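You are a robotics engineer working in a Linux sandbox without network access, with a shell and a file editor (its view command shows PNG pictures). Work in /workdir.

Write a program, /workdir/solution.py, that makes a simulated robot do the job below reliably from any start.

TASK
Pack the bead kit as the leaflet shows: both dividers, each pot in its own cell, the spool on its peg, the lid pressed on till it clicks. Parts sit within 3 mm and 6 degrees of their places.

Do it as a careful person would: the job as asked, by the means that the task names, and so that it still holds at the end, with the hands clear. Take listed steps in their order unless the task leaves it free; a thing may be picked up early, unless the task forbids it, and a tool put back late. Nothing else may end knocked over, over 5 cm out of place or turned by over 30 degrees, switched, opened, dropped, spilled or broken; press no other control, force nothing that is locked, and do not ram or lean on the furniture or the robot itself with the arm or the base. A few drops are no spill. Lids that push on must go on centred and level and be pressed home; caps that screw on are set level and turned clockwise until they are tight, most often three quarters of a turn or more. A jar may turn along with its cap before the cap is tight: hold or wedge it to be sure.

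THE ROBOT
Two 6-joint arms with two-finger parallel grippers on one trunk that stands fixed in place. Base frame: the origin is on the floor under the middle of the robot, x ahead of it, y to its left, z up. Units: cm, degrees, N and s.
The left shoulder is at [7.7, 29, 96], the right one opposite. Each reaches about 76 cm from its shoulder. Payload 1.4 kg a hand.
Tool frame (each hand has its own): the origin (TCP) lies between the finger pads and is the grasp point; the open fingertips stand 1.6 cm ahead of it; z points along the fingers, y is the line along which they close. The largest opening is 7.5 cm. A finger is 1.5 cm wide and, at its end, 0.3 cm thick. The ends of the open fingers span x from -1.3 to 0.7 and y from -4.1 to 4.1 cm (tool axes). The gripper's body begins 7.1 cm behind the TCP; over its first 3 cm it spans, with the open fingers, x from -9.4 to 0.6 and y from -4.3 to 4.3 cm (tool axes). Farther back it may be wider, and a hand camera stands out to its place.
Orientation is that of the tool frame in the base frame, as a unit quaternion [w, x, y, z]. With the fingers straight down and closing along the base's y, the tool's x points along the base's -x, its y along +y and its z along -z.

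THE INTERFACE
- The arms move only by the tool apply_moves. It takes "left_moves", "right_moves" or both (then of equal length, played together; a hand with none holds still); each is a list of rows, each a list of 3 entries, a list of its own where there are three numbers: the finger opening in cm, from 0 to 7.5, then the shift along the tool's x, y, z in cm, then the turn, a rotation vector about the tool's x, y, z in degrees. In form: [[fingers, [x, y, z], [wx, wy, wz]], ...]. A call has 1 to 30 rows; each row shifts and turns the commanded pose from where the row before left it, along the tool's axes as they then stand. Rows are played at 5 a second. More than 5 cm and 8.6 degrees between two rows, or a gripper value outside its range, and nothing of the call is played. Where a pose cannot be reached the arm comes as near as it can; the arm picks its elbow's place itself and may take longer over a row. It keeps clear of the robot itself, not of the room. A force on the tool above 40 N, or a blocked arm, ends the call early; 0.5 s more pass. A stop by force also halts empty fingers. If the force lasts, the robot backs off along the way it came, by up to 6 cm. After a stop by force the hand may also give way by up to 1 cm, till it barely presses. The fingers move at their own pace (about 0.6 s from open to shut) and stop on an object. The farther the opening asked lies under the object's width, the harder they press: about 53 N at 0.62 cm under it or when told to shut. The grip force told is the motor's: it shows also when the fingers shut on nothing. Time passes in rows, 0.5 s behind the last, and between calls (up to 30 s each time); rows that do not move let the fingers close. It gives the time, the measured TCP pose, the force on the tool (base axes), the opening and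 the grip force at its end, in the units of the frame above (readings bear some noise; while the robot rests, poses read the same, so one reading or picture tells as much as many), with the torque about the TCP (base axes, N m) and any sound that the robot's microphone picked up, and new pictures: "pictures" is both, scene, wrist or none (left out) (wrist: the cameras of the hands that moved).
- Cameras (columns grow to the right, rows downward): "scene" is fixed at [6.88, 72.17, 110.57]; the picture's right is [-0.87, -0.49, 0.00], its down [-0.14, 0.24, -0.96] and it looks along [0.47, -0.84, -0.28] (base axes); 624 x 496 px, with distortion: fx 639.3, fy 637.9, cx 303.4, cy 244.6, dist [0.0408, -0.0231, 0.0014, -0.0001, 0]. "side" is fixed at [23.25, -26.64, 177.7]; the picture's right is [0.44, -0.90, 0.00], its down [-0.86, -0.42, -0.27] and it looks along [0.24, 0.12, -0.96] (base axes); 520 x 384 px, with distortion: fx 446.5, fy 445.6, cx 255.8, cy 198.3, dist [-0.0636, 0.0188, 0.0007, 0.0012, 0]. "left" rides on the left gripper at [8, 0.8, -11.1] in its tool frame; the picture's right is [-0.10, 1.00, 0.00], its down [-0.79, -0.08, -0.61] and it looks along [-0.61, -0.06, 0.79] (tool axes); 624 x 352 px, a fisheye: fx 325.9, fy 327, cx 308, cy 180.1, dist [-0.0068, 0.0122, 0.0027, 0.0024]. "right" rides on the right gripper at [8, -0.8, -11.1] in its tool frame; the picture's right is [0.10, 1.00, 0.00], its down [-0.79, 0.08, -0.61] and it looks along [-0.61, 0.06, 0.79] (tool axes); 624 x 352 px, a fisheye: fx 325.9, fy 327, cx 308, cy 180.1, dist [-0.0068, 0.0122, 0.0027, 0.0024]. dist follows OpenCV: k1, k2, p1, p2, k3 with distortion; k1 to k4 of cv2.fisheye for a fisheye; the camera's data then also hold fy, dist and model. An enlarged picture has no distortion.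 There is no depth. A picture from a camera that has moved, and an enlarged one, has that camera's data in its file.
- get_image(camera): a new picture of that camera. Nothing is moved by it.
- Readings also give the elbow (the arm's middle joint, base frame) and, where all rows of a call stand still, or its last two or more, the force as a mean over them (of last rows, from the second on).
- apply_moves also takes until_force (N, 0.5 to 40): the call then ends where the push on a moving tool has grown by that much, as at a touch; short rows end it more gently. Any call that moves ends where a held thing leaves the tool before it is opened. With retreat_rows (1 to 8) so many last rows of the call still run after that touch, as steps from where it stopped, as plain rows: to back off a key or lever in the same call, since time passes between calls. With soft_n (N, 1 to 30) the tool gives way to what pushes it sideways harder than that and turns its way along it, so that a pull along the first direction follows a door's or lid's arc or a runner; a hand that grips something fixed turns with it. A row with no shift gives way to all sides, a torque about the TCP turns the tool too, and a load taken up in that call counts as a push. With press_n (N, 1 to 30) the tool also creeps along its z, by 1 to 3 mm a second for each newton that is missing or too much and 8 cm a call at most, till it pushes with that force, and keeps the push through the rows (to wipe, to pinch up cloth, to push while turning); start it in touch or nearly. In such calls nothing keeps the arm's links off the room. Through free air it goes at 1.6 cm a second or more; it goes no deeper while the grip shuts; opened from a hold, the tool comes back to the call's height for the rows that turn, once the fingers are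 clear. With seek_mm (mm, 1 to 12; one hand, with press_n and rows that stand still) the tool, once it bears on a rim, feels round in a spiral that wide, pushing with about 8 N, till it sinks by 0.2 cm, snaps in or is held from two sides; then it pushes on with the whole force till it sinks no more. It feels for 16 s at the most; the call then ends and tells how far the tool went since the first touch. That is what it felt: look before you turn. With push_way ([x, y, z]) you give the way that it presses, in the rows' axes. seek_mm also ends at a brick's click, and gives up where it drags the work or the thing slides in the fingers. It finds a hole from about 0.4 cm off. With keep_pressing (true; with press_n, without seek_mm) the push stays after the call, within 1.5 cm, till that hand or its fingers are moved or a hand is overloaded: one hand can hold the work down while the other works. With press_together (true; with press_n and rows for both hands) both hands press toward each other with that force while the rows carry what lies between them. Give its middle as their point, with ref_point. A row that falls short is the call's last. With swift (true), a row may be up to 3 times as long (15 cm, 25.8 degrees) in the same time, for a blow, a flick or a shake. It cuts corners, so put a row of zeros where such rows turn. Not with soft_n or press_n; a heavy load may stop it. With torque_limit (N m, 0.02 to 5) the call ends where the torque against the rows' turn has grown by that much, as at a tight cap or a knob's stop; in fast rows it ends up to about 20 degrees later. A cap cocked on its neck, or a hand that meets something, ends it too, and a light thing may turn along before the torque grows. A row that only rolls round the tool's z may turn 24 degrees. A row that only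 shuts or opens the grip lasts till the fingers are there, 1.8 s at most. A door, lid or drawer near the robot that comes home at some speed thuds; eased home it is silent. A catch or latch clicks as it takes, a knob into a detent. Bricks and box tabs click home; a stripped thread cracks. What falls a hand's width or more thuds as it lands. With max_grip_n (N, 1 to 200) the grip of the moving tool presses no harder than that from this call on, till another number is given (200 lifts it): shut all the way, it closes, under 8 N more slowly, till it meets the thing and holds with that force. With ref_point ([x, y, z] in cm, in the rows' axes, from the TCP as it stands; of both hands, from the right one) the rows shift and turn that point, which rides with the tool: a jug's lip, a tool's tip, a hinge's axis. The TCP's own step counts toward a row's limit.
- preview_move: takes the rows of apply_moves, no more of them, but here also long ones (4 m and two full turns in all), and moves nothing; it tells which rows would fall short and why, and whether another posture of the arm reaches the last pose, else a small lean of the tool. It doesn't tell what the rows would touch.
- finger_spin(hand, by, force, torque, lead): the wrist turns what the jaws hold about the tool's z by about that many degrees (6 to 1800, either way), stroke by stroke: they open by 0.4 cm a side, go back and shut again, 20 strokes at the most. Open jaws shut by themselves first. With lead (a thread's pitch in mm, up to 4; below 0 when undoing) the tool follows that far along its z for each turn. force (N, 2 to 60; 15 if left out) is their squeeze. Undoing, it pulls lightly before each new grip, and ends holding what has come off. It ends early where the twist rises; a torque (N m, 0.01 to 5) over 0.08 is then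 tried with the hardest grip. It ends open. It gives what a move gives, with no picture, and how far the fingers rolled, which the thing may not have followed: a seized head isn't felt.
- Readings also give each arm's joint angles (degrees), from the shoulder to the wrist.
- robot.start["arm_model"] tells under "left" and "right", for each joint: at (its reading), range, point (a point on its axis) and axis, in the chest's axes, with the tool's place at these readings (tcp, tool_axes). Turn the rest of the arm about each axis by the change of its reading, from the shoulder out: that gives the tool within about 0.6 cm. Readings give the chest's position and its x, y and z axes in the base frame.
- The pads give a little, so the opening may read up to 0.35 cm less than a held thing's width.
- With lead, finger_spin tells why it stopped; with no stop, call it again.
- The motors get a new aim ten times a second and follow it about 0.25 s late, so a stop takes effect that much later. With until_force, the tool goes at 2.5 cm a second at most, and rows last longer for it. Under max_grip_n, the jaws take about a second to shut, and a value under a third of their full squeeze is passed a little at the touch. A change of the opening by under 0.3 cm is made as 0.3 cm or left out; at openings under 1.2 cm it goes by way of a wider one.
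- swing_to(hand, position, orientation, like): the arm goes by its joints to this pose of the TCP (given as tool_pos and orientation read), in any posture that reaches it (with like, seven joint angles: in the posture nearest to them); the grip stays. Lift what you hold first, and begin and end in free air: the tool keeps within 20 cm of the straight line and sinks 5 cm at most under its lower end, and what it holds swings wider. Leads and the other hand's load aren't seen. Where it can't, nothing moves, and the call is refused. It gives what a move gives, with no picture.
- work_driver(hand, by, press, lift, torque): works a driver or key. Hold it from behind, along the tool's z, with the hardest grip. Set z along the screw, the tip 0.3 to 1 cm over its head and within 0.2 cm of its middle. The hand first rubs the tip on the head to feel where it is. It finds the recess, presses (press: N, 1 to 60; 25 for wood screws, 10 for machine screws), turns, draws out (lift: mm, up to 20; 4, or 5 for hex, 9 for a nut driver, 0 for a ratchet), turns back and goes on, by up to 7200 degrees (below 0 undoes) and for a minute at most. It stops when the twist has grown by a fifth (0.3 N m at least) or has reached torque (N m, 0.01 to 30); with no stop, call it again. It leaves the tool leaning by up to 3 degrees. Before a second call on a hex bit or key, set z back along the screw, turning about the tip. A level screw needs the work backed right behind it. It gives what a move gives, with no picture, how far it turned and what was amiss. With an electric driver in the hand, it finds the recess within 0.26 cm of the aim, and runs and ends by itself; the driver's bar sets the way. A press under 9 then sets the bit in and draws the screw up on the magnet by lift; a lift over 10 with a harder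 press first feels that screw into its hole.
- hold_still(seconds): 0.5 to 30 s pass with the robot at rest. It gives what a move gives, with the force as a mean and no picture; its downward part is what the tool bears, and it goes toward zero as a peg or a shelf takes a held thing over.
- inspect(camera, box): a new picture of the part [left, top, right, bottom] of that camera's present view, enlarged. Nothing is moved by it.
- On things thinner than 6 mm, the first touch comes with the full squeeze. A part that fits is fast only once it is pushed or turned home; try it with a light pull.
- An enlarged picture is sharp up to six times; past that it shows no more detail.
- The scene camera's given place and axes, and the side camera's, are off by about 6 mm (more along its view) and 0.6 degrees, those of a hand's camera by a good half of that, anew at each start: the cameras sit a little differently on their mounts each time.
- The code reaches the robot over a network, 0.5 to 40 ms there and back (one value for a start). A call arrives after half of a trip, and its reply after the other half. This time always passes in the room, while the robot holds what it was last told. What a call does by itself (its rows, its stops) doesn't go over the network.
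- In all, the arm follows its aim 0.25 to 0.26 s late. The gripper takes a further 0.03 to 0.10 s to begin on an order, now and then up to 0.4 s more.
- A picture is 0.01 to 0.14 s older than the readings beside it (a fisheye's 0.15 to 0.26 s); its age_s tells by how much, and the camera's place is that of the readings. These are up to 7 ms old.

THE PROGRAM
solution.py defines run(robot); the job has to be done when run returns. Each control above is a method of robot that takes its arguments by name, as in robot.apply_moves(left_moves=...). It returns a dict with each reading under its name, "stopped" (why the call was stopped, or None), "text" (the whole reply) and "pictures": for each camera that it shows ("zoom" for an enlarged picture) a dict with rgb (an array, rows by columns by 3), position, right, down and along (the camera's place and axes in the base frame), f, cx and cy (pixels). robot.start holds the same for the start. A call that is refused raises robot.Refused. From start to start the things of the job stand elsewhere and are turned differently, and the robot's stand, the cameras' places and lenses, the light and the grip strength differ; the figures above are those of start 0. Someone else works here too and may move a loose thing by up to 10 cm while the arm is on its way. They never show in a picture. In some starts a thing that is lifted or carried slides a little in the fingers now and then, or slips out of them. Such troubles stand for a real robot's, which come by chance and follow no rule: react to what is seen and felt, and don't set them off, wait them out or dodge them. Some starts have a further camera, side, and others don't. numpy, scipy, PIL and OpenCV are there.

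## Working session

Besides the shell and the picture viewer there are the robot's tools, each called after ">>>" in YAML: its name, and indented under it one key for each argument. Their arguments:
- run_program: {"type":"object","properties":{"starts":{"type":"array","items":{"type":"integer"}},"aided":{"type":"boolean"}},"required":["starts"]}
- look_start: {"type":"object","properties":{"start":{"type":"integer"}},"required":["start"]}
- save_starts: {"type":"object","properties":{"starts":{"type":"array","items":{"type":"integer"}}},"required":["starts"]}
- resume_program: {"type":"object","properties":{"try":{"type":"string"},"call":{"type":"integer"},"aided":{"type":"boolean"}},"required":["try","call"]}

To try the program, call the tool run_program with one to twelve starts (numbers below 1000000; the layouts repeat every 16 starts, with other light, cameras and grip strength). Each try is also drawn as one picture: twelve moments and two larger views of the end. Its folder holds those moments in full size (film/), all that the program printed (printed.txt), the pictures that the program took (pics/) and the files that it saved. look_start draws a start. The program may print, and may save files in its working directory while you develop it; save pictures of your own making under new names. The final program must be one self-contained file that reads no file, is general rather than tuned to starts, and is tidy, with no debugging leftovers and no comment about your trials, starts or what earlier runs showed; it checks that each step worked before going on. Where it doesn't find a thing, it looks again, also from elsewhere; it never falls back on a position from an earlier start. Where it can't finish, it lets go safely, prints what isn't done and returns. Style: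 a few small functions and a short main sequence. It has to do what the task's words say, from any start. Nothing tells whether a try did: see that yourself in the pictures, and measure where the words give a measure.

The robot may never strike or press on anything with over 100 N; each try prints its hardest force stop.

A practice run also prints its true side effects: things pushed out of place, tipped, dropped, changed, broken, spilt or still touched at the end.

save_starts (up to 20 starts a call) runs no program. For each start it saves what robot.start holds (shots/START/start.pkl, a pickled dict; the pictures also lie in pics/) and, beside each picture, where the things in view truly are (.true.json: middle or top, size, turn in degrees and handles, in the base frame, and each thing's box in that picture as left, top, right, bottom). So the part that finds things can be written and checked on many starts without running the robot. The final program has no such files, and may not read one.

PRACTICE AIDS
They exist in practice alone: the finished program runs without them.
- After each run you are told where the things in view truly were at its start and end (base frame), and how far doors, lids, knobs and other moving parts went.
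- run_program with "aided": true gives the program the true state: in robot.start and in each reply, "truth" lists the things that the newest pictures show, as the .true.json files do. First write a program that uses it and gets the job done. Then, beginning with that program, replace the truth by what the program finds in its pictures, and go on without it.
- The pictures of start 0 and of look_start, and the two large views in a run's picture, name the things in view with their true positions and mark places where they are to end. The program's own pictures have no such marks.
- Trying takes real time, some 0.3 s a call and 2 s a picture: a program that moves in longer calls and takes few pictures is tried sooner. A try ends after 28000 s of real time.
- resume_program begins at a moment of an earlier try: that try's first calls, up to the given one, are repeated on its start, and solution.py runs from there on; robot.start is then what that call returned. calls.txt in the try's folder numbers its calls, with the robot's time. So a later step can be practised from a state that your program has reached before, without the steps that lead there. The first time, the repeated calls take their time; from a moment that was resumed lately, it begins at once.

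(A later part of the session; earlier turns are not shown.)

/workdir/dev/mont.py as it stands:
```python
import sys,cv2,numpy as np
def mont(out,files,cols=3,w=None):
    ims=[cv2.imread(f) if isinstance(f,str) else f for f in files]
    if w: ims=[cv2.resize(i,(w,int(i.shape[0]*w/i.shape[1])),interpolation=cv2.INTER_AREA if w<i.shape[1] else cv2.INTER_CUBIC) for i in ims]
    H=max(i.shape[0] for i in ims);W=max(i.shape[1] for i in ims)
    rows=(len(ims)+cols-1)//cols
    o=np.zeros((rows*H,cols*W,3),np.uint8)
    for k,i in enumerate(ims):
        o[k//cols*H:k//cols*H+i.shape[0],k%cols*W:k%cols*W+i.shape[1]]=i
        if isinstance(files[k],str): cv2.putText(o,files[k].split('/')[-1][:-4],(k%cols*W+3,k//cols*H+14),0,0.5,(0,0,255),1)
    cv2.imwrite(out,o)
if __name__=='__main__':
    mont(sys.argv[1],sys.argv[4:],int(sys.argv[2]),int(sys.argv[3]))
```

```bash
cd /workdir; cat src/e_job.py; cat dev/debug.py; cat build.sh
```

```text
# ---------------------------------------------------------------- knowing where things are

class Bench:
    """The two hands and what is known of the things on the table."""

    def __init__(self, robot):
        self.hands = [Hand(robot, 'left'), Hand(robot, 'right')]
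        self.case, self.dividers, self.pots, self.spool, self.lid = make_kit()
        self.rack = Thing('rack', (16, 10, 1.2), [], [], [])
        self.loose = [self.lid, self.spool, *self.pots, *self.dividers[::-1]]
        self.packed = []
        self.table, self.front = TABLE, None
        self.sightings = []  # for each place of the case: (hand, joint readings, its pose seen from the tool)

    def other(self, hand):
        return self.hands[hand is self.hands[0]]

    def use(self, hand):
        self.other(hand).park()
        return hand

    def level(self, thing):
        return self.table + 0.6 * (thing in self.dividers)

    def obstacles(self, thing):
        for other in self.packed:
            other.pose = self.case.pose @ other.seat
        return [other for other in (*self.loose, *self.packed, self.case, self.rack) if other is not thing]

    def overview(self, hand):
        self.use(hand).opening = 0
        views = []
        for perch in (hand.perch(34, 40, 30, 5), hand.perch(24, -10, 28)):
            hand.travel(perch)
            views.append(hand.look())
        return views

    def survey(self):
        """Finds the loose things and the table's front edge from above."""
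        views = [view for hand in self.hands for view in self.overview(hand)]
        long, short = self.dividers
        for thing in self.loose:
            if thing is long:
                where = short.pose[:3, 3], (7, 1.5), yaw_of(short.pose) + np.arange(-6, 7, 3)
            else:
                where = ((50, -9, self.table), (28, 39)) if thing.round else ((50, 15, self.level(thing)), (28, 35))
            thing.pose, score = search(views, thing, *where)
            note(thing.name, six(thing.pose), score)
        xs = np.arange(15, 50, 0.5)
        wood = evidence(views, [(self.table, [WOOD])], xs, np.arange(-25, 25, 0.5))
        self.front = xs[np.argmax(np.median(wood, axis=0) > 0)]
        if self.rack.pose is None:
            self.rack.pose = pose(*(long.pose + short.pose)[:2, 3] / 2, self.table, rz=yaw_of(short.pose))
        note('front', self.front)

    def calibrate(self):
        """Works out each arm's joint offsets from how its camera sees the case in several postures."""
        case = self.case
        self.sightings.append([])
        for hand in self.hands:
            self.use(hand).opening = 0
            for turn, height, pitch in ((0, 28, 5), (55, 22, -5), (-55, 21, 20)):
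                hand.travel(viewpoint(hand, case.pose[:3, 3], turn, height, pitch))
                guess = case.pose
                if len(self.sightings) == 1:
                    guess = search([hand.look()], case, guess[:3, 3], 8, yaw_of(guess) + np.arange(-15, 16, 3))[0]
                view = hand.look(around(case, guess, 2))
                seen, support = max((refine([view], case, guess @ pose(rz=half), (2, 2, 3, 6, 6, 8), 2) for half in (0, 180)),
                                    key=lambda fit: fit[1])
                note('calibrate', hand.side, six(seen), support)
                if support > 0.75:
                    self.sightings[-1].append((hand, hand.q, inv(hand.pose) @ seen))
                    self.solve_offsets()

    def solve_offsets(self):
        def misses(x):
            for k, hand in enumerate(self.hands):
                hand.offset = x[6 * k:6 * k + 6]
            found = [x[:12] / 2.5, x[12:13] / 0.7]
            for sightings, (dx, dy, turn) in zip(self.sightings, x[13:].reshape(-1, 3)):
                for number, (hand, q, seen) in enumerate(sightings):
                    T = hand.pose_at(q) @ seen
                    if number == 0:
                        self.case.pose = flat(T, TABLE + x[12]) @ pose(dx, dy, rz=turn)
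                    found.append(gap(T, self.case.pose) / [0.12, 0.12, 0.12, 0.3, 0.3, 0.2])
            return np.concatenate(found)

        start = np.r_[self.hands[0].offset, self.hands[1].offset, self.table - TABLE, np.zeros(3 * len(self.sightings))]
        x = least_squares(misses, start, loss='soft_l1', f_scale=2, max_nfev=15).x
        m = misses(x)
        self.table = TABLE + x[12]
        if len(self.sightings[-1]) == 6: note('offsets', x[:13], 'rms', np.sqrt(np.mean(m[13:] ** 2)), 'max', abs(m[13:]).max())

    def sight(self, hand, thing, span=2.5):
        """Measures a thing near its last place; True if it is there."""
        view = hand.look(around(thing, thing.pose, span) if span < 5 else None)
        yaws = yaw_of(thing.pose) + np.arange(-3 * span, 3 * span + 1, 1.5)
        guess, score = search([view], thing, (*thing.pose[:2, 3], self.level(thing)), span, yaws)
        if thing.round:
            guess = guess @ pose(rz=yaw_of(thing.pose))
        seen, support = refine([view], thing, guess, (2, 2, 0.05 if thing in self.dividers else 0.2, 0.3, 0.3, 8))
        note('sight', thing.name, six(seen), 'moved', gap(thing.pose, seen)[:3], 'score', score, 'support', support)
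        if support > 0.5:
            thing.pose = seen
        return support > 0.5

    def observe(self, hand, thing):
        """Measures the case, and a thing in or over it, with both cameras. Gives the thing's pose in the case."""
        case, views = self.case, []
        guess = hand.pose @ hand.hold if hand.held else case.pose @ thing.seat
        points = np.vstack([around(case, case.pose, 0.8), around(thing, guess, 0.8)])
        for eye, slack in ((hand, (1, 1, 0.15, 0.3, 0.3, 4)), (self.other(hand), (1.5, 1.5, 1, 0.5, 0.5, 1))):
            view = eye.look(points)
            seen, support = refine([view], case, flat(case.pose, self.table), slack, 1.2)
            note('  case', eye.side, gap(case.pose, seen), 'support', support)
            if support < 0.4:
                raise Trouble('the case is not where it was')
            if eye is hand:
                case.pose = seen
            view.camera = case.pose @ inv(seen) @ view.camera
            views.append(view)
        slack = (0.5, 0.2, 0.4, 1.5, 8, 1.5) if hand.held else (0.5, 0.5, 0.2, 2, 2, 2)
        seen, support = refine(views, thing, guess, slack, 0.7)
        note('SEEN', thing.name, six(inv(case.pose @ thing.seat) @ seen), 'change', six(inv(guess) @ seen), 'support', support)
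        if support > 0.4 and hand.held:
            hand.hold = inv(hand.pose) @ seen
        return inv(case.pose) @ seen


def viewpoint(hand, target, turn, height, pitch):
    """A pose from which the hand's camera sees a point from about this side, height and slant."""
    for share in (1, 0.6, 0.3, 0):
        for slant in range(pitch, 45, 5):
            away = height / np.cos(np.radians(25 + slant))
            T = (pose(*target) @ tool(0, 0, 0, hand.bearing(target) + share * turn, slant)
                 @ pose(0.42 * away - 8, 0, 11.1 - 0.91 * away))
            if hand.effort(T, 0, []) < 4:
                return T
    raise Trouble('the case is out of reach')


# ---------------------------------------------------------------- moving things

def stretch(bench, point):
    """How far the two arms have to stretch to work at a point."""
    left, right = (norm(hand.base - point) for hand in bench.hands)
    return (max(0, left - 43) / 3) ** 2 + (max(0, right - 45) / 5) ** 2


def in_the_way(bench, thing, T):
    """What keeps a thing from standing at a pose; the rack stands for the table's edge too."""
    length, width, _ = thing.size
    covered = place(T, [[x, y, 1] for x in np.linspace(-length, length, 9) / 2 for y in np.linspace(-width, width, 5) / 2])
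    if covered[:, 0].min() < bench.front + 2:
        return [bench.rack]
    return [other for other in bench.obstacles(thing)
            if (other not in bench.packed or thing is not bench.case) and distance(covered, other).min() < 2.5]


def table_points(bench):
    return [np.array([x, y]) for x in np.arange(bench.front + 4, 56) for y in np.arange(-36, 30)]


def free_spots(bench, thing, cost):
    """Free places on the table for a thing, the cheapest for each of its headings, as (cost, pose) pairs."""
    points, spots = sorted(table_points(bench), key=cost), []
    for yaw in [0] if thing.round else range(0, 180, 30):
        for point in points:
            T = pose(*point, bench.table, rz=yaw)
            if not in_the_way(bench, thing, T):
                spots += [(cost(point), turned) for turned in thing.turned(T)]
                break
    return spots


def plan(bench, thing, targets, pitches, least=np.inf):
    """The easiest way to take a thing to one of the targets, which are (cost, pose) pairs.

    Gives the hand, the thing's pose now, the target, its pose in the hand and the width held; or None.
    """
    obstacles = [other for other in bench.obstacles(thing) if other in bench.loose or thing.round]
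    best = None
    for pitch in pitches:
        for hand in bench.hands:
            for x, y, z, yaw, width in thing.grips:
                grasp, cost, ends = tool(x, y, z, yaw, pitch) @ PAD, pitch / 10 + (width > 6), []
                for options in ([(0, T) for T in thing.turned(thing.pose)], targets):
                    if cost < least:
                        effort, T = min(((extra + hand.effort(T @ grasp, width, obstacles), T) for extra, T in options),
                                        key=lambda option: option[0])
                        cost, ends = cost + effort, ends + [T]
                if cost < least:
                    best, least = (hand, *ends, inv(grasp), width), cost
    note('plan', thing.name, least, best and (best[0].side, six(best[2])[[0, 1, 5]], 'pitch', round(np.degrees(np.arccos(min(1, -best[3][2, 2]))))))
    return best


def pick_up(bench, thing, way):
    """Takes a thing in the planned way; False if it was not there."""
    hand, thing.pose, _, hold, width = way
    bench.use(hand).opening = min(7.5, width + 3)
    hand.travel(thing.pose @ inv(hold) @ pose(z=-5))
    expected = thing.pose
    if not bench.sight(hand, thing):
        bench.sight(hand, thing, 12) or bench.survey()
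        return False
    if norm(gap(expected, thing.pose)[:2]) > 2:
        return False
    grasp = thing.pose @ inv(hold)
    hand.settle(grasp)
    stood = inv(hand.pose) @ thing.pose
    hand.grip(0)
    note('gripped', hand.width, six(inv(hand.pose) @ grasp), 'q', hand.q)
    if abs(hand.width - width) > 0.6:
        hand.grip(min(7.5, width + 3))
        hand.move(grasp @ pose(z=-5))
        return False
    hand.held, hand.hold = thing, pose(six(stood @ inv(hold))[0], 0, six(stood @ inv(hold))[2]) @ hold
    hand.glide(lifted(hand.pose, 1.5))
    hand.move(lifted(hand.pose, 2.5))
    return True


def let_go(hand):
    thing = hand.held
    thing.pose = hand.pose @ hand.hold
    hand.relax()
    hand.held = None
    hand.grip(min(7.5, hand.width + 1))
    hand.glide(lifted(hand.pose, 2))
    hand.move(lifted(hand.pose, 3.5))


def shift(bench, thing, targets):
    """Sets a thing down at one of the targets on the table."""
    for _ in range(4):
        way = plan(bench, thing, targets, range(0, 61, 10))
        if way is None:
            raise Trouble(f'the {thing.name} is out of reach')
        if pick_up(bench, thing, way):
            hand = way[0]
            view = hand.look(around(thing, hand.pose @ hand.hold, 0.8))
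            seen, support = refine([view], thing, hand.pose @ hand.hold, (0.5, 0.3, 0.2, 1.5, 1.5, 2), 0.6)
            note('hold', six(inv(hand.pose @ hand.hold) @ seen), support)
            if support > 0.5:
                hand.hold = inv(hand.pose) @ seen
            goal = way[2] @ inv(hand.hold)
            hand.travel(lifted(goal, 2))
            hand.glide(lifted(goal, 0.5))
            hand.sink(0.15 - gap(hand.pose, goal)[2])
            note('set down', gap(hand.pose, goal))
            let_go(hand)
            thing.pose = flat(thing.pose, bench.table)
            return
    raise Trouble(f'the {thing.name} could not be picked up')


def fetch(bench, thing):
    """Picks a thing up for packing, by way of the table if it stands far off. Gives the hand and the thing's seat."""
    for _ in range(6):
        way = plan(bench, thing, [(0, T) for T in thing.turned(bench.case.pose @ thing.seat)], (0, 10, 20), 8)
        if way is None:
            shift(bench, thing, free_spots(bench, thing, lambda point: norm(point - bench.case.pose[:2, 3]) / 10
                                           + stretch(bench, point)))
        elif pick_up(bench, thing, way):
            return way[0], inv(bench.case.pose) @ way[2]
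    raise Trouble(f'the {thing.name} could not be picked up')


def turn_case(bench, divider):
    """Stands the case within easy reach, with this divider's slots in line with the left arm."""
    case, hand, spots = bench.case, bench.hands[0], []
    slots = case.pose @ divider.seat
    if abs(wrap(yaw_of(slots) - hand.bearing(slots[:2, 3]), 180)) < 4 and stretch(bench, slots[:2, 3]) < 6:
        return
    for point in table_points(bench):
        if stretch(bench, point) < 12:
            for half in (0, 180):
                T = flat(pose(*point, rz=hand.bearing(point) + half) @ inv(divider.seat), bench.table)
                things = in_the_way(bench, case, T)
                if all(thing.round for thing in things):
                    spots.append((stretch(bench, point) + 2 * len(things), T, things))
    _, T, things = min(spots, key=lambda spot: spot[0])
    note('case to', six(T), 'cost', _, [thing.name for thing in things])
    for thing in things:
        shift(bench, thing, free_spots(bench, thing, lambda point: max(0, 17 - norm(point - T[:2, 3]))
                                       + norm(point - bench.hands[1].base - [34, 0]) / 20))
    shift(bench, case, [(0, T)])


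# ---------------------------------------------------------------- the steps

def take_aim(bench, hand, gate, lead, height, within):
    """Brings the held thing to where the shoulder alone lowers its leading point by height to a pose in the case."""
    for _ in range(8):
        bench.observe(hand, hand.held)
        goal, tip = bench.case.pose @ gate, hand.hold @ lead
        miss, away = hand.wrist_miss(goal, tip), gap(hand.pose @ tip, goal)
        note('AIM', miss, 'away', away, 'taps', hand.tap, 'q', hand.q)
        if abs(miss).max() > 1.3 or abs(away[2] + height) > 0.6 * height or norm(away[3:5]) > 1.5 + 1.4 * height:
            hand.settle(hand.raised(goal @ inv(tip), height))
        elif (abs(miss) > within).any():
            hand.tap_wrist(miss, 0.7 * np.array(within))
        else:
            break
    return -gap(hand.pose @ tip, goal)[2]


def pack_divider(bench, thing):
    turn_case(bench, thing)
    if len(bench.sightings) == 1:
        bench.calibrate()
    hand, seat = fetch(bench, thing)
    lead = pose(-thing.size[0] / 2)
    gate = seat @ lead @ pose(0.12, 0, 2.7, ry=-5)
    for attempt in range(4):
        hand.travel(lifted(bench.case.pose @ gate @ inv(hand.hold @ lead), 2))
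        hand.settle(hand.raised(bench.case.pose @ gate @ inv(hand.hold @ lead), 1.0))
        hand.sink(take_aim(bench, hand, gate, lead, 0.8, (0.25, 0.16, 0.3)) + 1.2)
        ends = place(inv(seat) @ bench.observe(hand, thing), [lead[:3, 3], -lead[:3, 3]])
        note('ENDS', ends.ravel(), hand.reply[hand.side + '_contact_force'])
        if abs(ends[:, 1]).max() < 0.15 and ends[:, 2].max() < 2.3:
            break
        hand.glide(lifted(hand.pose, 2))
    for height in (1.3, -0.3):
        hand.glide(lifted(bench.case.pose @ seat @ inv(hand.hold), height))
        note('down', hand.reply[hand.side + '_contact_force'])
        bench.observe(hand, thing)
    let_go(hand)
    done(bench, hand, thing)


def done(bench, hand, thing):
    note('VERIFY', thing.name, six(inv(thing.seat) @ bench.observe(hand, thing)))
    bench.loose.remove(thing)
    bench.packed.append(thing)


def pack_round(bench, thing):
    hand, seat = fetch(bench, thing)
    gate = seat @ pose(z=2.6)
    hand.travel(lifted(bench.case.pose @ gate @ inv(hand.hold), 2))
    hand.settle(hand.raised(bench.case.pose @ gate @ inv(hand.hold), 1.0))
    hand.sink(take_aim(bench, hand, gate, np.eye(4), 0.9, (0.3, 0.4, 0.8)) + 0.3)
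    hand.glide(hand.raised(bench.case.pose @ seat @ inv(hand.hold), 0.35))
    bench.observe(hand, thing)
    goal = bench.case.pose @ seat
    note('low miss', hand.wrist_miss(goal, hand.hold))
    hand.tap_wrist(np.clip(hand.wrist_miss(goal, hand.hold), -1, 1), (0.18, 0.25, 0.6))
    hand.sink(0.05 - gap(hand.pose @ hand.hold, goal)[2])
    note('down', six(inv(goal) @ hand.pose @ hand.hold))
    let_go(hand)
    done(bench, hand, thing)


def close_lid(bench, thing):
    bench.other(bench.hands[0]).look(around(bench.case, bench.case.pose, 2))
    hand, seat = fetch(bench, thing)
    at = lambda height: lifted(bench.case.pose @ seat @ inv(hand.hold), height)

    def both():
        for eye in (hand, bench.other(hand)):
            eye.look(np.vstack([around(bench.case, bench.case.pose, 0.8), around(thing, hand.pose @ hand.hold, 0.8)]))

    view = hand.look(around(thing, hand.pose @ hand.hold, 0.8))
    seen, support = refine([view], thing, hand.pose @ hand.hold, (0.5, 0.3, 0.2, 1.5, 1.5, 2), 0.6)
    note('hold', six(inv(hand.pose @ hand.hold) @ seen), support)
    hand.hold = inv(hand.pose) @ seen
    hand.travel(at(7))
    both()
    hand.settle(hand.raised(at(0.8), 2.4))
    both()
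    hand.tap_wrist(hand.wrist_miss(at(0.8), np.eye(4)), (0.15, 0.15, 0.2))
    hand.sink(-gap(hand.pose, at(0.4))[2])
    note('sunk', six(inv(at(0) @ hand.hold) @ hand.pose @ hand.hold), hand.reply[hand.side + '_contact_force'])
    both()
    start = hand.aim - hand.sag
    for depth in np.arange(0.5, 6, 0.5):
        hand.move(lifted(hand.pose_at(start), -depth))
        note('press', depth, six(inv(at(0) @ hand.hold) @ hand.pose @ hand.hold), hand.reply[hand.side + '_contact_force'])
        if hand.reply[hand.side + '_contact_force'][2] > 30:
            break
    both()
    let_go(hand)
    both()


def get_ready(robot):
    bench = Bench(robot)
    for hand in bench.hands:
        hand.park()
    found = [search(bench.overview(hand), bench.case, (50, 0, TABLE), (28, 40)) for hand in bench.hands]
    bench.case.pose, score = max(found, key=lambda pair: pair[1])
    note('case', six(bench.case.pose), score)
    for hand in bench.hands:
        bench.use(hand).travel(hand.perch(42, 20, 18))
        hand.gains = white_balance(hand.look().lens['rgb'])
        note('tips', hand.find_fingertips(), six(hand.mount))
    bench.calibrate()
    bench.survey()
    return bench


def run(robot):
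    bench = get_ready(robot)
    for thing in bench.dividers:
        pack_divider(bench, thing)
    for thing in (*bench.pots, bench.spool):
        pack_round(bench, thing)
    close_lid(bench, bench.lid)
    for hand in bench.hands:
        hand.park()


# ================================================================ DEBUG
import pickle, os, traceback
np.set_printoptions(precision=2, suppress=True, linewidth=220, floatmode='fixed', sign=' ')
_D = dict(plays=[], fits=[], views=[], calls=[], t=0, truth={}, out=None)
_NAMES = {'purple bead case': 'case', 'pink bead pot': 'pink pot', 'yellow bead pot': 'yellow pot', 'blue bead pot': 'blue pot', 'orange bead pot': 'orange pot', 'elastic cord spool': 'spool', 'clear case lid': 'lid', 'long divider': 'long divider', 'short divider': 'short divider'}


def note(*a):
    if _D['out']:
        print('%4.0f c%d v%d' % (_D['t'], len(_D['calls']), len(_D['views']) - 1), *['%.2f' % x if isinstance(x, (float, np.floating)) else x for x in a], file=_D['out'], flush=True)


class _Spy:
    def __init__(s, robot):
        s.r = robot; s.start = robot.start; s.Refused = robot.Refused

    def __getattr__(s, name):
        def call(**k):
            r = getattr(s.r, name)(**k)
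            _D['t'] = r.get('time', _D['t'])
            for t in r.get('truth') or []:
                if t['name'] in _NAMES: _D['truth'][_NAMES[t['name']]] = t
            _D['calls'].append((name, k, {a: b for a, b in r.items() if a != 'pictures'}))
            if name == 'apply_moves':
                extra = [l for l in r['text'].split('\n') if not l.startswith(('time', 'left_', 'right_', 'chest', 'truth', 'stops so far')) and 'joints allow' not in l]
                if r['stopped'] or extra: note('!!', str(r['stopped'])[:110], str(extra)[:200])
            return r
        return call


_View_init, _refine, _run = View.__init__, refine, run


def _view(self, picture, camera, gains):
    _View_init(self, picture, camera, gains)
    self.number = len(_D['views'])
    p = dict(picture); p['rgb'] = cv2.imencode('.png', picture['rgb'])[1]
    _D['views'].append(dict(pic=p, camera=camera, gains=gains, truth=dict(_D['truth']), t=_D['t'], call=len(_D['calls'])))


def refine(views, thing, guess, *a, **k):
    r = _refine(views, thing, guess, *a, **k)
    for view in views:
        _D['fits'].append(dict(view=view.number, views=[v.number for v in views], camera=view.camera, name=thing.name, guess=guess, args=a, kw=k, T=r[0], support=r[1]))
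    return r


_play = Arm.play


def _played(self, aims, **k):
    q, aim = self.q, self.aim
    try:
        _play(self, aims, **k)
    finally:
        _D['plays'].append(dict(side=self.side, q0=q, aim0=aim, aims=np.array(aims), q=self.q, sag=self.sag.copy(), offset=self.offset.copy(), call=len(_D['calls']), by=traceback.extract_stack()[-2].name))


def run(robot):
    View.__init__, Arm.play = _view, _played
    _D['out'] = open('out.txt', 'w')
    try:
        _run(_Spy(robot))
    except Exception:
        note(traceback.format_exc()); print(traceback.format_exc()[-300:])
    finally:
        note('end'); _D['out'] = None
        pickle.dump(_D, open('log.pkl', 'wb'))
#!/bin/sh
cd /workdir; cat src/*.py $1 dev/debug.py > solution.py; python3 -m py_compile solution.py
```

```bash
cd /workdir; cat dev/lib.py; cat dev/w7.py; cat dev/lg.sh; ls; ls dev | tr '\n' ' '; ls runs 2>/dev/null | tail -20
```

```text
import sys,glob,json,pickle,time,os;sys.path.insert(0,'/workdir/dev')
for f in sorted(glob.glob('/workdir/src/*.py')): exec(compile(open(f).read(),f,'exec'))
from mont import mont
np.set_printoptions(precision=2,suppress=True,linewidth=200,floatmode='fixed',sign=' ')
PAL=np.uint8([[120,120,120],[0,0,0],[200,60,150],[255,255,255],[0,200,0],[130,130,0],[180,100,255],[0,255,255],[255,120,0],[0,120,255]])
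def campose(p):
    T=np.eye(4);T[:3,:3]=cv2.Rodrigues(cv2.Rodrigues(np.array([p['right'],p['down'],p['along']]).T)[0])[0];T[:3,3]=p['position'];return T
def bgr(v): return np.clip(v.rgb[:,:,::-1],0,255).astype(np.uint8).copy()
PAL=np.uint8([[120,120,120],[0,0,0],[70,110,140],[200,60,150],[255,255,255],[0,200,0],[130,130,0],[180,100,255],[0,255,255],[255,120,0],[0,120,255]])
NAMES={'purple bead case':'case','pink bead pot':'pink pot','yellow bead pot':'yellow pot','blue bead pot':'blue pot','orange bead pot':'orange pot','elastic cord spool':'spool','clear case lid':'lid','long divider':'long divider','short divider':'short divider'}
def truths(l): return {NAMES[t['name']]:pose(*t['centre'][:2],t['foot_top_z'][0],rz=t['yaw']) for t in l if t['name'] in NAMES}
def layout(s): return truths(sum((json.load(open(f))['things'] for f in glob.glob(f'/workdir/shots/{s%16}/pics/*.true.json')),[]))
def kit():
    c,d,p,s,l=make_kit();return {t.name:t for t in [c,*d,*p,s,l]}
def draw(v,thing,T,im=None,col=(0,0,255)):
    im=bgr(v) if im is None else im
    for *c,pts in thing.shapes:
        X,N=outline(v,T,pts)
        for a in v.pixels(place(T,X)):
            if np.abs(a).max()<3000: cv2.circle(im,tuple(np.round(a*8).astype(int).tolist()),6,col,-1,cv2.LINE_AA,3)
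    return im
def note(*a): print(*['%.2f' % x if isinstance(x, (float, np.floating)) else x for x in a])
def load(run):
    return pickle.load(open(glob.glob(f'/workdir/runs/*{run}/log.pkl')[-1],'rb'))
def view(D,i):
    d=D['views'][i];p=dict(d['pic']);p['rgb']=cv2.imdecode(p['rgb'],1);v=View(p,d['camera'],d['gains']);v.number=i;return v
def show(D,i,cls=False):
    v=view(D,i);im=paint(v) if cls else bgr(v);K=kit();best={}
    for f in D['fits']:
        if f['view']==i and f['support']>=best.get(f['name'],f)['support']: best[f['name']]=f
    for f in best.values(): v.camera=f.get('camera',v.camera);draw(v,K[f['name']],f['T'],im)
    cv2.putText(im,'v%d '%i+' '.join('%s %.2f'%(f['name'][:5],f['support']) for f in best.values()),(5,im.shape[0]-10),0,.9,(0,255,255),2);return im
def reading(D,i):
    "last reply with joint readings before view i, and the side of the view"
    k=D['views'][i]['call'];side=D['calls'][k-1][1]['camera']
    while 'left_joint angles' not in D['calls'][k-1][2]: k-=1
    return D['calls'][k-1][2],side

def paint(v):
    im=np.zeros(v.rgb.shape,np.uint8)
    for bit,c in((SEEN,(120,120,120)),(WOOD,(70,110,140)),(PURPLE,(200,60,150)),(PALE,(255,255,255)),(GREEN,(0,200,0)),(TEAL,(130,130,0)),(PINK,(180,100,255)),(YELLOW,(0,255,255)),(BLUE,(255,120,0)),(ORANGE,(0,120,255))): im[v.colours&bit>0]=c
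    im[v.colours&(PALE|PURPLE)==PALE|PURPLE]=(255,190,230)
    return im
def drawfit(v,thing,T,im):
    for a,b,corners in thing.shapes:
        P,N=outline(v,T,corners);px=v.pixels(place(T,P));o=find_edges(v,px,N,4,a,b)
        vis=v.shows(px[:,None]+N[:,None]*[[-2],[4]],a|b).all(1)
        for p,d,k in zip(px,o,vis):
            col=(0,255,0) if abs(d)<1.3 else (0,255,255) if np.isfinite(d) else (0,0,255) if k else (255,0,0)
            if np.abs(p).max()<3000: cv2.circle(im,tuple(np.round(p*8).astype(int).tolist()),9,col,-1,cv2.LINE_AA,3)
    return im
def sheet(ims,w=470):
    H=max(i.shape[0]*w//i.shape[1] for i in ims);ims=[cv2.resize(i,(w,i.shape[0]*w//i.shape[1]),interpolation=cv2.INTER_AREA if i.shape[1]>w else cv2.INTER_CUBIC) for i in ims]
    mont('/workdir/dev/a.png',[cv2.copyMakeBorder(i,0,H-i.shape[0],0,0,0) for i in ims],min(len(ims),max(1,1900//w)),w)
def label(im,t): cv2.putText(im,t,(5,im.shape[0]-10),0,.9,(0,255,255),2);return im
# survey on the logged overviews
from lib import *
K=kit()
for run in sys.argv[1:]:
    D=load(run);L=layout(int(run.split('start')[1]))
    idx=[i for i,d in enumerate(D['views']) if d['pic'].get('model')=='fisheye']
    first=[f['view'] for f in D['fits'] if f['name']!='case'];last=min(first+[999])
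    grp=[i for i in idx if i<last and i+1 in idx and i+2 in idx and i+3 in idx][-1];V=[view(D,i) for i in range(grp,grp+4)];out=[]
    for n in ('case','lid','spool','pink pot','yellow pot','blue pot','orange pot','short divider','long divider'):
        t=K[n];t0=time.time()
        where=(S[:3,3],(7,1.5),yaw_of(S)+np.arange(-6,7,3)) if n[:4]=='long' else ((50,-9,74),(28,39)) if t.round else ((50,0,74),(28,40)) if n=='case' else ((50,15,74+0.6*('div' in n)),(28,35))
        S,sc=search(V,t,*where);e=norm((S-L[n])[:2,3]);out.append('%s %.2f/%.1f%s'%(n[:4],sc,e,'' if e<4 else '!!!'))
    print(run,grp,*out)
#!/bin/sh
# lg.sh run [grep -v pattern]
grep -v -E "^ +(File|~|\^)|^    |^Traceback|^$" /workdir/runs/$1/out.txt | sed -E 's/ +/ /g; s/\[ /[/g' | cut -c1-${W:-170}
__pycache__
build.sh
dev
pics
runs
shots
solution.py
src
start0
D.pkl F.pkl S.pkl a.png arm.py b.png base.py crop.py debug.py fake.py fr.py fr2.py kin.py lg.sh lib.py mont.py raw.py sheet_left.png sheet_right.png sheet_scene.png sheet_side.png src_013 src_old sv.py t1.py t10.py t11.py t2.py t3.py t4.py t5.py t6.py t7.py t8.py t9.py tab.py u1.py u10.py u2.py u3.py u4.py u5.py u6.py u7.py u8.py u9.py v1.py v2.py v3.py vis.py w0.py w1.py w2.py w3.py w4.py w5.py w6.py w7.py x1.py x2.py x3.py 010_start10
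010_start13
010_start15
010_start2
010_start5
011_start0
011_start11
011_start13
011_start3
011_start4
011_start9
012_start13
012_start4
013_start17
013_start19
013_start20
013_start23
014_start19
014_start20
014_start23
```

```bash
cd /workdir; W=190 dev/lg.sh 013_start19 | tail -150
```

```text
 435 c257 v96 case left [-0.39 0.06 -0.92 -0.45 2.31 -0.28] support 0.89
 435 c257 v96 SEEN pink pot [-0.53 -0.13 3.93 -2.07 1.34 -105.56] change [0.03 0.01 -0.06 -0.14 -0.07 -0.32] support 0.65
 435 c257 v96 AIM [0.01 0.36 -0.56] away [-0.26 -0.46 -1.33 -1.66 1.34 0.56] taps [0.93 0.93 0.85] q [49.08 57.02 53.41 61.95 90.67 -73.13]
 439 c260 v97 case right [-0.13 -0.21 -0.17 -0.27 0.36 -0.14] support 0.70
 439 c261 v98 case left [-0.28 0.29 -0.73 -0.32 1.90 -0.12] support 0.84
 439 c261 v98 SEEN pink pot [-0.23 -0.04 0.49 1.11 -1.69 -103.71] change [-0.05 0.17 0.06 2.47 0.24 1.37] support 0.87
 439 c261 v98 low miss [-0.24 0.20 1.28]
 447 c267 v98 down [-0.09 0.10 0.17 2.20 0.34 0.48]
 452 c272 v99 case right [0.01 0.12 0.12 0.11 -0.03 -0.02] support 0.81
 452 c273 v100 case left [-0.36 0.17 -0.92 -0.29 2.09 -0.12] support 0.89
 452 c273 v100 SEEN pink pot [-0.25 0.17 0.14 0.07 0.55 -0.17] change [-0.34 0.10 0.26 0.02 0.65 -0.19] support 0.94
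 452 c273 v100 VERIFY pink pot [-0.25 0.17 0.14 0.07 0.55 -0.17]
 452 c273 v100 plan yellow pot 2.26 ('right', array([39.49, -2.89, 46.22]), 'pitch', 0)
 460 c277 v101 sight yellow pot [39.77 -27.48 73.33 -0.03 0.06 13.43] moved [-1.33 -0.78 -0.26] score 0.94 support 0.81
 466 c279 v101 gripped 3.56 [0.17 0.04 -0.14 -0.22 0.19 -0.26] q [9.41 36.89 101.53 34.80 91.60 -5.72]
 478 c286 v102 case right [-0.26 -0.21 -0.02 0.07 0.34 0.12] support 0.68
 478 c287 v103 case left [-0.18 0.37 -1.01 -0.34 1.91 -0.26] support 0.84
 478 c287 v103 SEEN yellow pot [-0.05 0.34 3.15 -19.32 -7.25 177.29] change [-0.51 -0.22 -0.23 -4.29 13.53 -1.26] support 0.34
 478 c287 v103 AIM [0.37 -0.18 -0.17] away [-0.47 -0.32 -0.79 -0.51 1.05 0.17] taps [1.09 0.93 0.85] q [43.63 51.23 65.22 55.51 91.33 -4.50]
 479 c289 v104 case right [-0.06 -0.07 -0.05 -0.09 0.09 -0.00] support 0.63
 479 c290 v105 case left [-0.12 0.43 -0.98 -0.20 1.84 -0.27] support 0.84
 479 c290 v105 SEEN yellow pot [-0.02 0.28 3.17 18.81 6.22 -178.24] change [-0.43 -0.19 -0.28 -3.63 12.88 0.89] support 0.32
 479 c290 v105 AIM [0.10 -0.14 -0.16] away [-0.38 -0.26 -0.86 -0.36 0.84 0.17] taps [1.09 0.93 0.85] q [43.63 51.23 65.22 55.89 91.33 -4.50]
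 483 c293 v106 case right [0.00 0.05 -0.05 0.19 -0.05 -0.05] support 0.64
 483 c294 v107 case left [-0.12 0.38 -0.94 -0.41 1.83 -0.16] support 0.87
 483 c294 v107 SEEN yellow pot [0.08 0.26 0.49 19.96 5.99 -178.50] change [-0.48 -0.19 -0.25 -3.60 13.41 0.36] support 0.38
 483 c294 v107 low miss [0.01 -0.07 -0.03]
 485 c295 v107 down [-0.14 -0.01 -0.11 -0.13 0.18 -0.03]
 490 c300 v108 case right [0.03 -0.02 0.19 -0.25 0.03 0.02] support 0.77
 490 c301 v109 case left [-0.16 0.39 -1.17 -0.12 1.85 -0.20] support 0.84
 490 c301 v109 SEEN yellow pot [0.86 0.05 0.16 0.97 -13.64 1.69] change [0.85 0.08 0.38 1.12 -13.84 1.70] support 0.55
 490 c301 v109 VERIFY yellow pot [0.86 0.05 0.16 0.97 -13.64 1.69]
 490 c301 v109 plan blue pot 3.89 ('right', array([39.47, 3.71, 91.31]), 'pitch', 10)
 496 c305 v110 sight blue pot [51.99 -26.48 73.38 -0.28 -0.19 14.07] moved [-0.71 -1.78 -0.21] score 0.90 support 0.85
 502 c307 v110 gripped 3.56 [-0.12 -0.05 0.07 0.03 0.03 0.04] q [8.84 50.93 74.13 38.23 90.00 -7.14]
 514 c314 v111 case right [0.47 0.29 -0.08 0.13 -0.44 -0.07] support 0.68
 514 c315 v112 case left [-0.65 0.11 -1.15 -0.31 2.32 -0.12] support 0.81
 514 c315 v112 SEEN blue pot [0.61 0.08 4.12 0.13 -0.51 -133.84] change [-0.49 0.15 0.30 0.89 0.72 1.11] support 0.58
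 514 c315 v112 AIM [-2.62 0.00 1.19] away [0.38 0.51 -1.52 -0.04 -0.41 -1.16] taps [1.09 0.93 0.85] q [50.16 50.20 64.77 49.87 84.07 -42.62]
 517 c317 v113 case right [-0.04 0.09 0.05 0.25 -0.14 0.14] support 0.73
 517 c318 v114 case left [-0.61 -0.01 -1.24 -0.59 2.44 -0.27] support 0.86
 517 c318 v114 SEEN blue pot [-0.50 0.26 3.23 -2.89 1.42 -133.79] change [0.02 -0.11 -0.01 -1.19 -1.24 1.37] support 0.54
 517 c318 v114 AIM [0.30 -0.46 1.26] away [-0.52 -0.17 -0.63 -1.71 1.88 -1.18] taps [1.09 0.93 0.85] q [50.31 51.70 64.02 47.62 84.70 -41.33]
 520 c321 v115 case right [-0.17 -0.25 -0.03 -0.34 0.30 0.08] support 0.72
 520 c322 v116 case left [-0.45 0.29 -1.15 -0.28 2.14 -0.34] support 0.87
 520 c322 v116 SEEN blue pot [-0.40 0.01 3.30 -2.93 0.59 -134.78] change [-0.10 0.16 0.06 0.37 0.11 -0.22] support 0.47
 520 c322 v116 AIM [0.19 0.02 0.19] away [-0.28 -0.29 -0.70 -1.98 1.26 -0.19] taps [1.09 0.93 0.85] q [50.31 51.70 64.02 47.88 84.40 -40.58]
 524 c325 v117 case right [0.05 0.24 -0.08 0.19 -0.32 -0.05] support 0.71
 524 c326 v118 case left [-0.50 0.02 -1.11 -0.43 2.44 -0.26] support 0.84
 524 c326 v118 SEEN blue pot [-0.52 0.47 0.96 1.55 3.84 -134.36] change [-0.09 -0.29 0.01 -1.68 3.00 0.58] support 0.64
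 524 c326 v118 low miss [0.03 -1.11 0.76]
 529 c330 v118 down [0.28 -0.31 0.24 -1.25 1.71 0.42]
 534 c335 v119 case right [0.25 0.13 0.17 0.19 -0.06 -0.09] support 0.75
 534 c336 v120 case left [-0.73 -0.06 -1.30 -0.53 2.54 -0.25] support 0.80
 534 c336 v120 SEEN blue pot [-0.60 -0.19 0.14 -0.08 1.13 1.27] change [-0.86 -0.09 0.31 -0.16 1.30 1.18] support 0.88
 534 c336 v120 VERIFY blue pot [-0.60 -0.19 0.14 -0.08 1.13 1.27]
 534 c336 v120 plan orange pot 2.54 ('right', array([36.48, 0.50, 91.31]), 'pitch', 0)
 542 c340 v121 sight orange pot [41.15 -41.68 73.45 -0.16 -0.01 -15.05] moved [-1.15 -0.78 -0.14] score 0.91 support 0.86
 547 c342 v121 gripped 3.56 [0.06 0.01 0.12 0.11 0.10 0.00] q [-13.95 42.09 91.13 40.02 91.42 -0.86]
 560 c349 v122 case right [-0.50 -0.20 -0.10 -0.53 0.75 -0.08] support 0.64
 560 c350 v123 case left [-0.24 0.18 -1.21 0.05 1.81 -0.17] support 0.78
 560 c350 v123 SEEN orange pot [-0.55 0.37 3.66 -0.88 -2.15 -134.92] change [-0.36 0.15 0.25 2.77 0.12 -0.06] support 0.62
 560 c350 v123 AIM [0.12 -1.07 0.07] away [-0.65 -0.14 -1.06 -1.25 -1.32 -0.07] taps [1.09 0.85 0.85] q [53.01 47.37 71.43 52.52 91.30 -40.28]
 564 c354 v124 case right [0.05 0.12 -0.02 0.25 -0.02 -0.02] support 0.65
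 564 c355 v125 case left [-0.29 0.06 -1.21 -0.19 1.80 -0.13] support 0.78
 564 c355 v125 SEEN orange pot [-0.36 0.10 3.65 -0.66 -3.17 -135.25] change [0.00 -0.00 -0.00 0.06 0.05 -0.39] support 0.64
 564 c355 v125 AIM [-0.21 -0.38 -0.28] away [-0.32 -0.18 -1.05 -1.38 -2.13 0.26] taps [1.01 0.85 0.85] q [53.01 47.37 71.43 52.67 90.47 -40.28]
 568 c358 v126 case right [-0.07 0.07 0.01 -0.31 -0.24 0.15] support 0.63
 568 c359 v127 case left [-0.19 -0.05 -1.26 0.07 1.89 -0.22] support 0.84
 568 c359 v127 SEEN orange pot [-0.19 0.20 0.42 2.39 4.67 -135.44] change [-0.28 -0.20 0.14 -2.79 3.94 -0.66] support 0.58
 568 c359 v127 low miss [0.01 -0.66 -0.47]
 581 c370 v127 down [0.10 -0.13 0.35 -2.27 2.85 -0.57]
 586 c375 v128 case right [0.03 0.08 0.10 0.23 0.19 -0.38] support 0.66
 586 c376 v129 case left [-0.31 -0.10 -1.41 -0.08 1.78 -0.19] support 0.73
 586 c376 v129 SEEN orange pot [-0.21 -0.25 0.14 -0.44 0.42 -0.30] change [-0.30 -0.31 0.25 -0.74 0.46 -0.68] support 0.74
 586 c376 v129 VERIFY orange pot [-0.21 -0.25 0.14 -0.44 0.42 -0.30]
 586 c376 v129 plan spool 6.00 ('right', array([45.07, 6.73, 45.98]), 'pitch', 20)
 597 c381 v130 sight spool [32.63 -36.35 73.98 -1.39 -0.71 -14.84] moved [-1.67 -0.65 0.40] score 0.81 support 0.67
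 602 c383 v130 gripped 4.39 [0.10 -0.08 0.07 -0.06 0.29 -0.09] q [-7.91 8.90 143.29 0.11 93.67 4.42]
 617 c390 v131 case right [0.65 -0.68 -0.13 -0.03 -0.93 -0.37] support 0.55
 617 c391 v132 case left [-0.97 0.67 -1.23 0.01 2.77 0.21] support 0.65
 617 c391 v132 SEEN spool [-0.18 -0.65 4.07 1.46 1.13 -179.40] change [-0.36 0.02 0.09 -1.31 1.71 0.01] support 0.53
 617 c391 v132 AIM [-0.86 1.79 -0.09] away [0.36 -0.57 -1.46 1.18 -0.14 -0.57] taps [1.01 1.50 1.01] q [46.77 56.09 54.93 40.83 89.91 -1.08]
 621 c393 v133 case right [-0.14 0.01 0.04 -0.09 0.01 0.14] support 0.53
 621 c394 v134 case left [-0.84 0.67 -1.28 0.11 2.85 0.02] support 0.67
 621 c394 v134 SEEN spool [-0.32 0.18 3.63 1.20 0.23 179.30] change [-0.03 0.00 0.04 0.23 0.07 -0.44] support 0.55
 621 c394 v134 AIM [-0.14 -0.56 -0.51] away [-0.33 -0.10 -1.03 -0.66 0.43 0.68] taps [1.01 1.50 1.01] q [45.72 54.27 59.71 36.20 89.13 -1.18]
 623 c397 v135 case right [-0.02 -0.02 -0.00 -0.03 0.05 -0.05] support 0.53
 623 c398 v136 case left [-0.81 0.69 -1.29 0.15 2.74 0.10] support 0.66
 623 c398 v136 SEEN spool [-0.35 -0.03 3.64 1.20 1.17 178.87] change [0.00 0.00 -0.00 0.10 0.09 -0.69] support 0.56
 623 c398 v136 AIM [-0.08 -0.16 -1.15] away [-0.21 -0.27 -1.05 -1.09 0.00 1.11] taps [1.01 1.50 1.01] q [45.72 54.27 59.71 36.20 88.57 -1.18]
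 635 c409 v137 case right [0.14 0.13 0.12 0.24 -0.19 0.16] support 0.53
 635 c410 v138 case left [-0.95 0.53 -1.47 -0.07 2.95 -0.04] support 0.67
 635 c410 v138 SEEN spool [-0.40 0.08 3.47 1.21 0.30 178.51] change [-0.00 -0.00 0.01 -0.19 0.19 -0.88] support 0.58
 635 c410 v138 AIM [0.19 -0.51 -1.39] away [-0.32 -0.23 -0.88 -0.72 0.39 1.47] taps [1.41 1.50 1.01] q [45.72 54.27 59.88 35.54 88.61 -1.93]
 639 c412 v139 case right [-0.10 -0.16 -0.17 -0.23 0.15 -0.29] support 0.52
 639 c413 v140 case left [-0.85 0.73 -1.26 0.14 2.83 0.22] support 0.68
 639 c413 v140 SEEN spool [-0.50 -0.07 3.74 1.96 0.14 179.21] change [-0.00 -0.00 -0.00 0.01 -0.01 -1.17] support 0.55
 639 c413 v140 AIM [0.17 0.06 -0.86] away [-0.28 -0.41 -1.15 -0.97 0.81 0.77] taps [1.41 1.50 1.01] q [45.81 53.79 60.63 35.14 88.20 -3.37]
 644 c418 v141 case right [0.19 0.10 0.08 0.16 -0.26 0.25] support 0.54
 644 c419 v142 case left [-1.03 0.60 -1.37 -0.00 3.06 0.01] support 0.67
 644 c419 v142 SEEN spool [-0.61 -0.10 3.79 2.56 2.10 178.21] change [0.10 0.04 -0.07 1.32 -0.38 -1.03] support 0.49
 644 c419 v142 AIM [0.38 -0.11 -1.84] away [-0.33 -0.50 -1.20 -2.15 0.17 1.72] taps [1.50 1.50 1.01] q [45.81 53.79 60.18 35.29 88.20 -3.68]
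 647 c421 v143 case right [-0.20 -0.02 0.00 -0.09 0.23 -0.15] support 0.52
 647 c422 v144 case left [-0.83 0.65 -1.35 0.10 2.85 0.14] support 0.69
 647 c422 v144 SEEN spool [-0.42 0.05 3.15 -1.27 1.95 -179.58] change [-0.09 -0.04 0.07 -1.13 0.29 0.15] support 0.55
 647 c422 v144 AIM [0.44 0.06 0.41] away [-0.32 -0.26 -0.55 0.29 1.46 -0.39] taps [1.50 1.50 1.01] q [46.30 54.60 60.18 35.28 88.99 -5.50]
 648 c424 v145 case right [0.01 0.01 -0.00 0.05 0.00 0.02] support 0.53
 648 c425 v146 case left [-0.85 0.66 -1.32 0.08 2.84 0.14] support 0.65
 648 c425 v146 SEEN spool [-0.23 0.04 3.12 -0.52 2.16 -179.70] change [-0.00 -0.00 0.00 -0.12 0.11 -0.10] support 0.53
 648 c425 v146 AIM [0.06 0.01 0.29] away [-0.18 -0.13 -0.52 0.73 1.22 -0.27] taps [1.50 1.50 1.01] q [46.30 54.60 60.18 35.62 88.99 -5.50]
 652 c428 v147 case right [-0.07 -0.10 -0.15 0.20 0.45 -0.26] support 0.45
 652 c429 v148 case left [-0.75 0.80 -1.17 -0.11 2.42 0.41] support 0.75
 652 c429 v148 SEEN spool [-0.06 -0.01 0.73 0.26 -0.80 179.63] change [-0.04 -0.03 -0.07 0.36 0.24 -0.49] support 0.26
 652 c429 v148 low miss [-0.53 0.14 0.07]
 656 c432 v148 down [-0.09 0.06 0.34 -0.81 0.12 0.14]
 662 c437 v149 case right [0.26 0.10 0.35 -0.28 -0.52 -0.62] support 0.55
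 662 c438 v150 case left [-0.88 0.55 -1.58 0.16 2.89 0.04] support 0.71
 662 c438 v150 SEEN spool [0.10 0.05 0.22 1.50 -0.98 1.76] change [-0.15 0.22 0.58 2.07 -0.82 1.14] support 0.42
 662 c438 v150 VERIFY spool [0.10 0.05 0.22 1.50 -0.98 1.76]
 662 c439 v151 plan lid 8 None
 662 c439 v151 plan lid 28.15 ('left', array([42.00, -14.00, -150.00]), 'pitch', 40)
 682 c446 v152 sight lid [58.39 6.97 73.76 0.24 -0.49 -84.11] moved [-4.01 -3.03 0.17] score 0.12 support 0.41
 682 c447 v153 sight lid [57.37 3.15 74.12 0.29 -0.99 -83.12] moved [-5.03 -6.85 0.53] score 0.33 support 0.50
 706 c457 v157 lid [57.40 3.80 73.73 0.00 0.00 96.00] 0.37
 706 c457 v157 front 30.00
 706 c457 v157 plan lid 28.12 ('left', array([42.00, -14.00, -150.00]), 'pitch', 40)
 721 c462 v158 sight lid [57.55 3.04 73.89 -0.45 -0.65 -83.91] moved [0.15 -0.76 0.16] score 0.50 support 0.71
 726 c464 v158 gripped 6.34 [-0.26 0.05 0.02 0.14 -0.22 -0.21] q [30.44 56.77 68.75 22.38 113.29 31.87]
 729 c467 v159 hold [0.08 0.07 0.03 -0.11 -0.38 0.05] 0.56
 740 c472 v159 set down [-0.22 -0.06 -1.20 0.32 0.19 -0.41]
 745 c476 v159 plan lid 1.43 ('right', array([42.17, 2.39, 44.82]), 'pitch', 10)
 760 c482 v160 sight lid [42.64 -13.80 72.98 0.70 -0.76 30.70] moved [0.40 0.16 -0.75] score 0.35 support 0.57
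 766 c484 v160 gripped 1.33 [-0.07 -0.01 -0.11 0.13 0.05 0.13] q [27.77 37.92 97.23 27.41 89.46 -4.80]
 768 c487 v161 hold [-0.11 0.11 0.23 -0.21 0.54 -0.17] 0.64
 787 c502 v165 sunk [0.09 0.01 0.99 -0.07 -0.20 0.05] [-4.4, -4.1, 1.1]
 788 c505 v167 press 0.50 [0.11 0.08 0.95 -0.04 -0.18 0.07] [-1.0, -0.3, 3.6]
 789 c506 v167 press 1.00 [0.13 0.13 0.90 0.08 -0.22 0.04] [3.2, 2.9, 6.3]
 791 c507 v167 press 1.50 [0.19 0.12 0.72 0.06 -0.33 0.03] [4.3, 4.7, 7.6]
 792 c508 v167 press 2.00 [0.23 0.16 0.68 0.08 -0.45 0.10] [2.4, 2.1, 8.5]
 793 c509 v167 press 2.50 [0.30 0.23 0.59 0.27 -0.56 0.14] [3.1, 3.5, 9.1]
 794 c510 v167 press 3.00 [0.37 0.23 0.44 0.35 -0.76 0.09] [3.9, 3.2, 11.2]
 795 c511 v167 press 3.50 [0.47 0.28 0.34 0.61 -1.03 0.09] [4.6, 3.2, 12.7]
 796 c512 v167 press 4.00 [0.51 0.36 0.19 1.03 -1.17 0.08] [4.4, 2.2, 13.8]
 797 c513 v167 press 4.50 [0.59 0.41 0.10 1.19 -1.47 0.05] [3.7, 2.7, 15.3]
 798 c514 v167 press 5.00 [0.64 0.43 0.05 1.21 -1.58 0.05] [1.6, 1.4, 18.5]
 800 c515 v167 press 5.50 [0.70 0.45 -0.00 1.28 -1.82 0.02] [1.5, 1.0, 17.8]
 800 c517 v169 Traceback (most recent call last):
Refused: row 1 steps farther than a row can; nothing moved
 800 c517 v169 end
```

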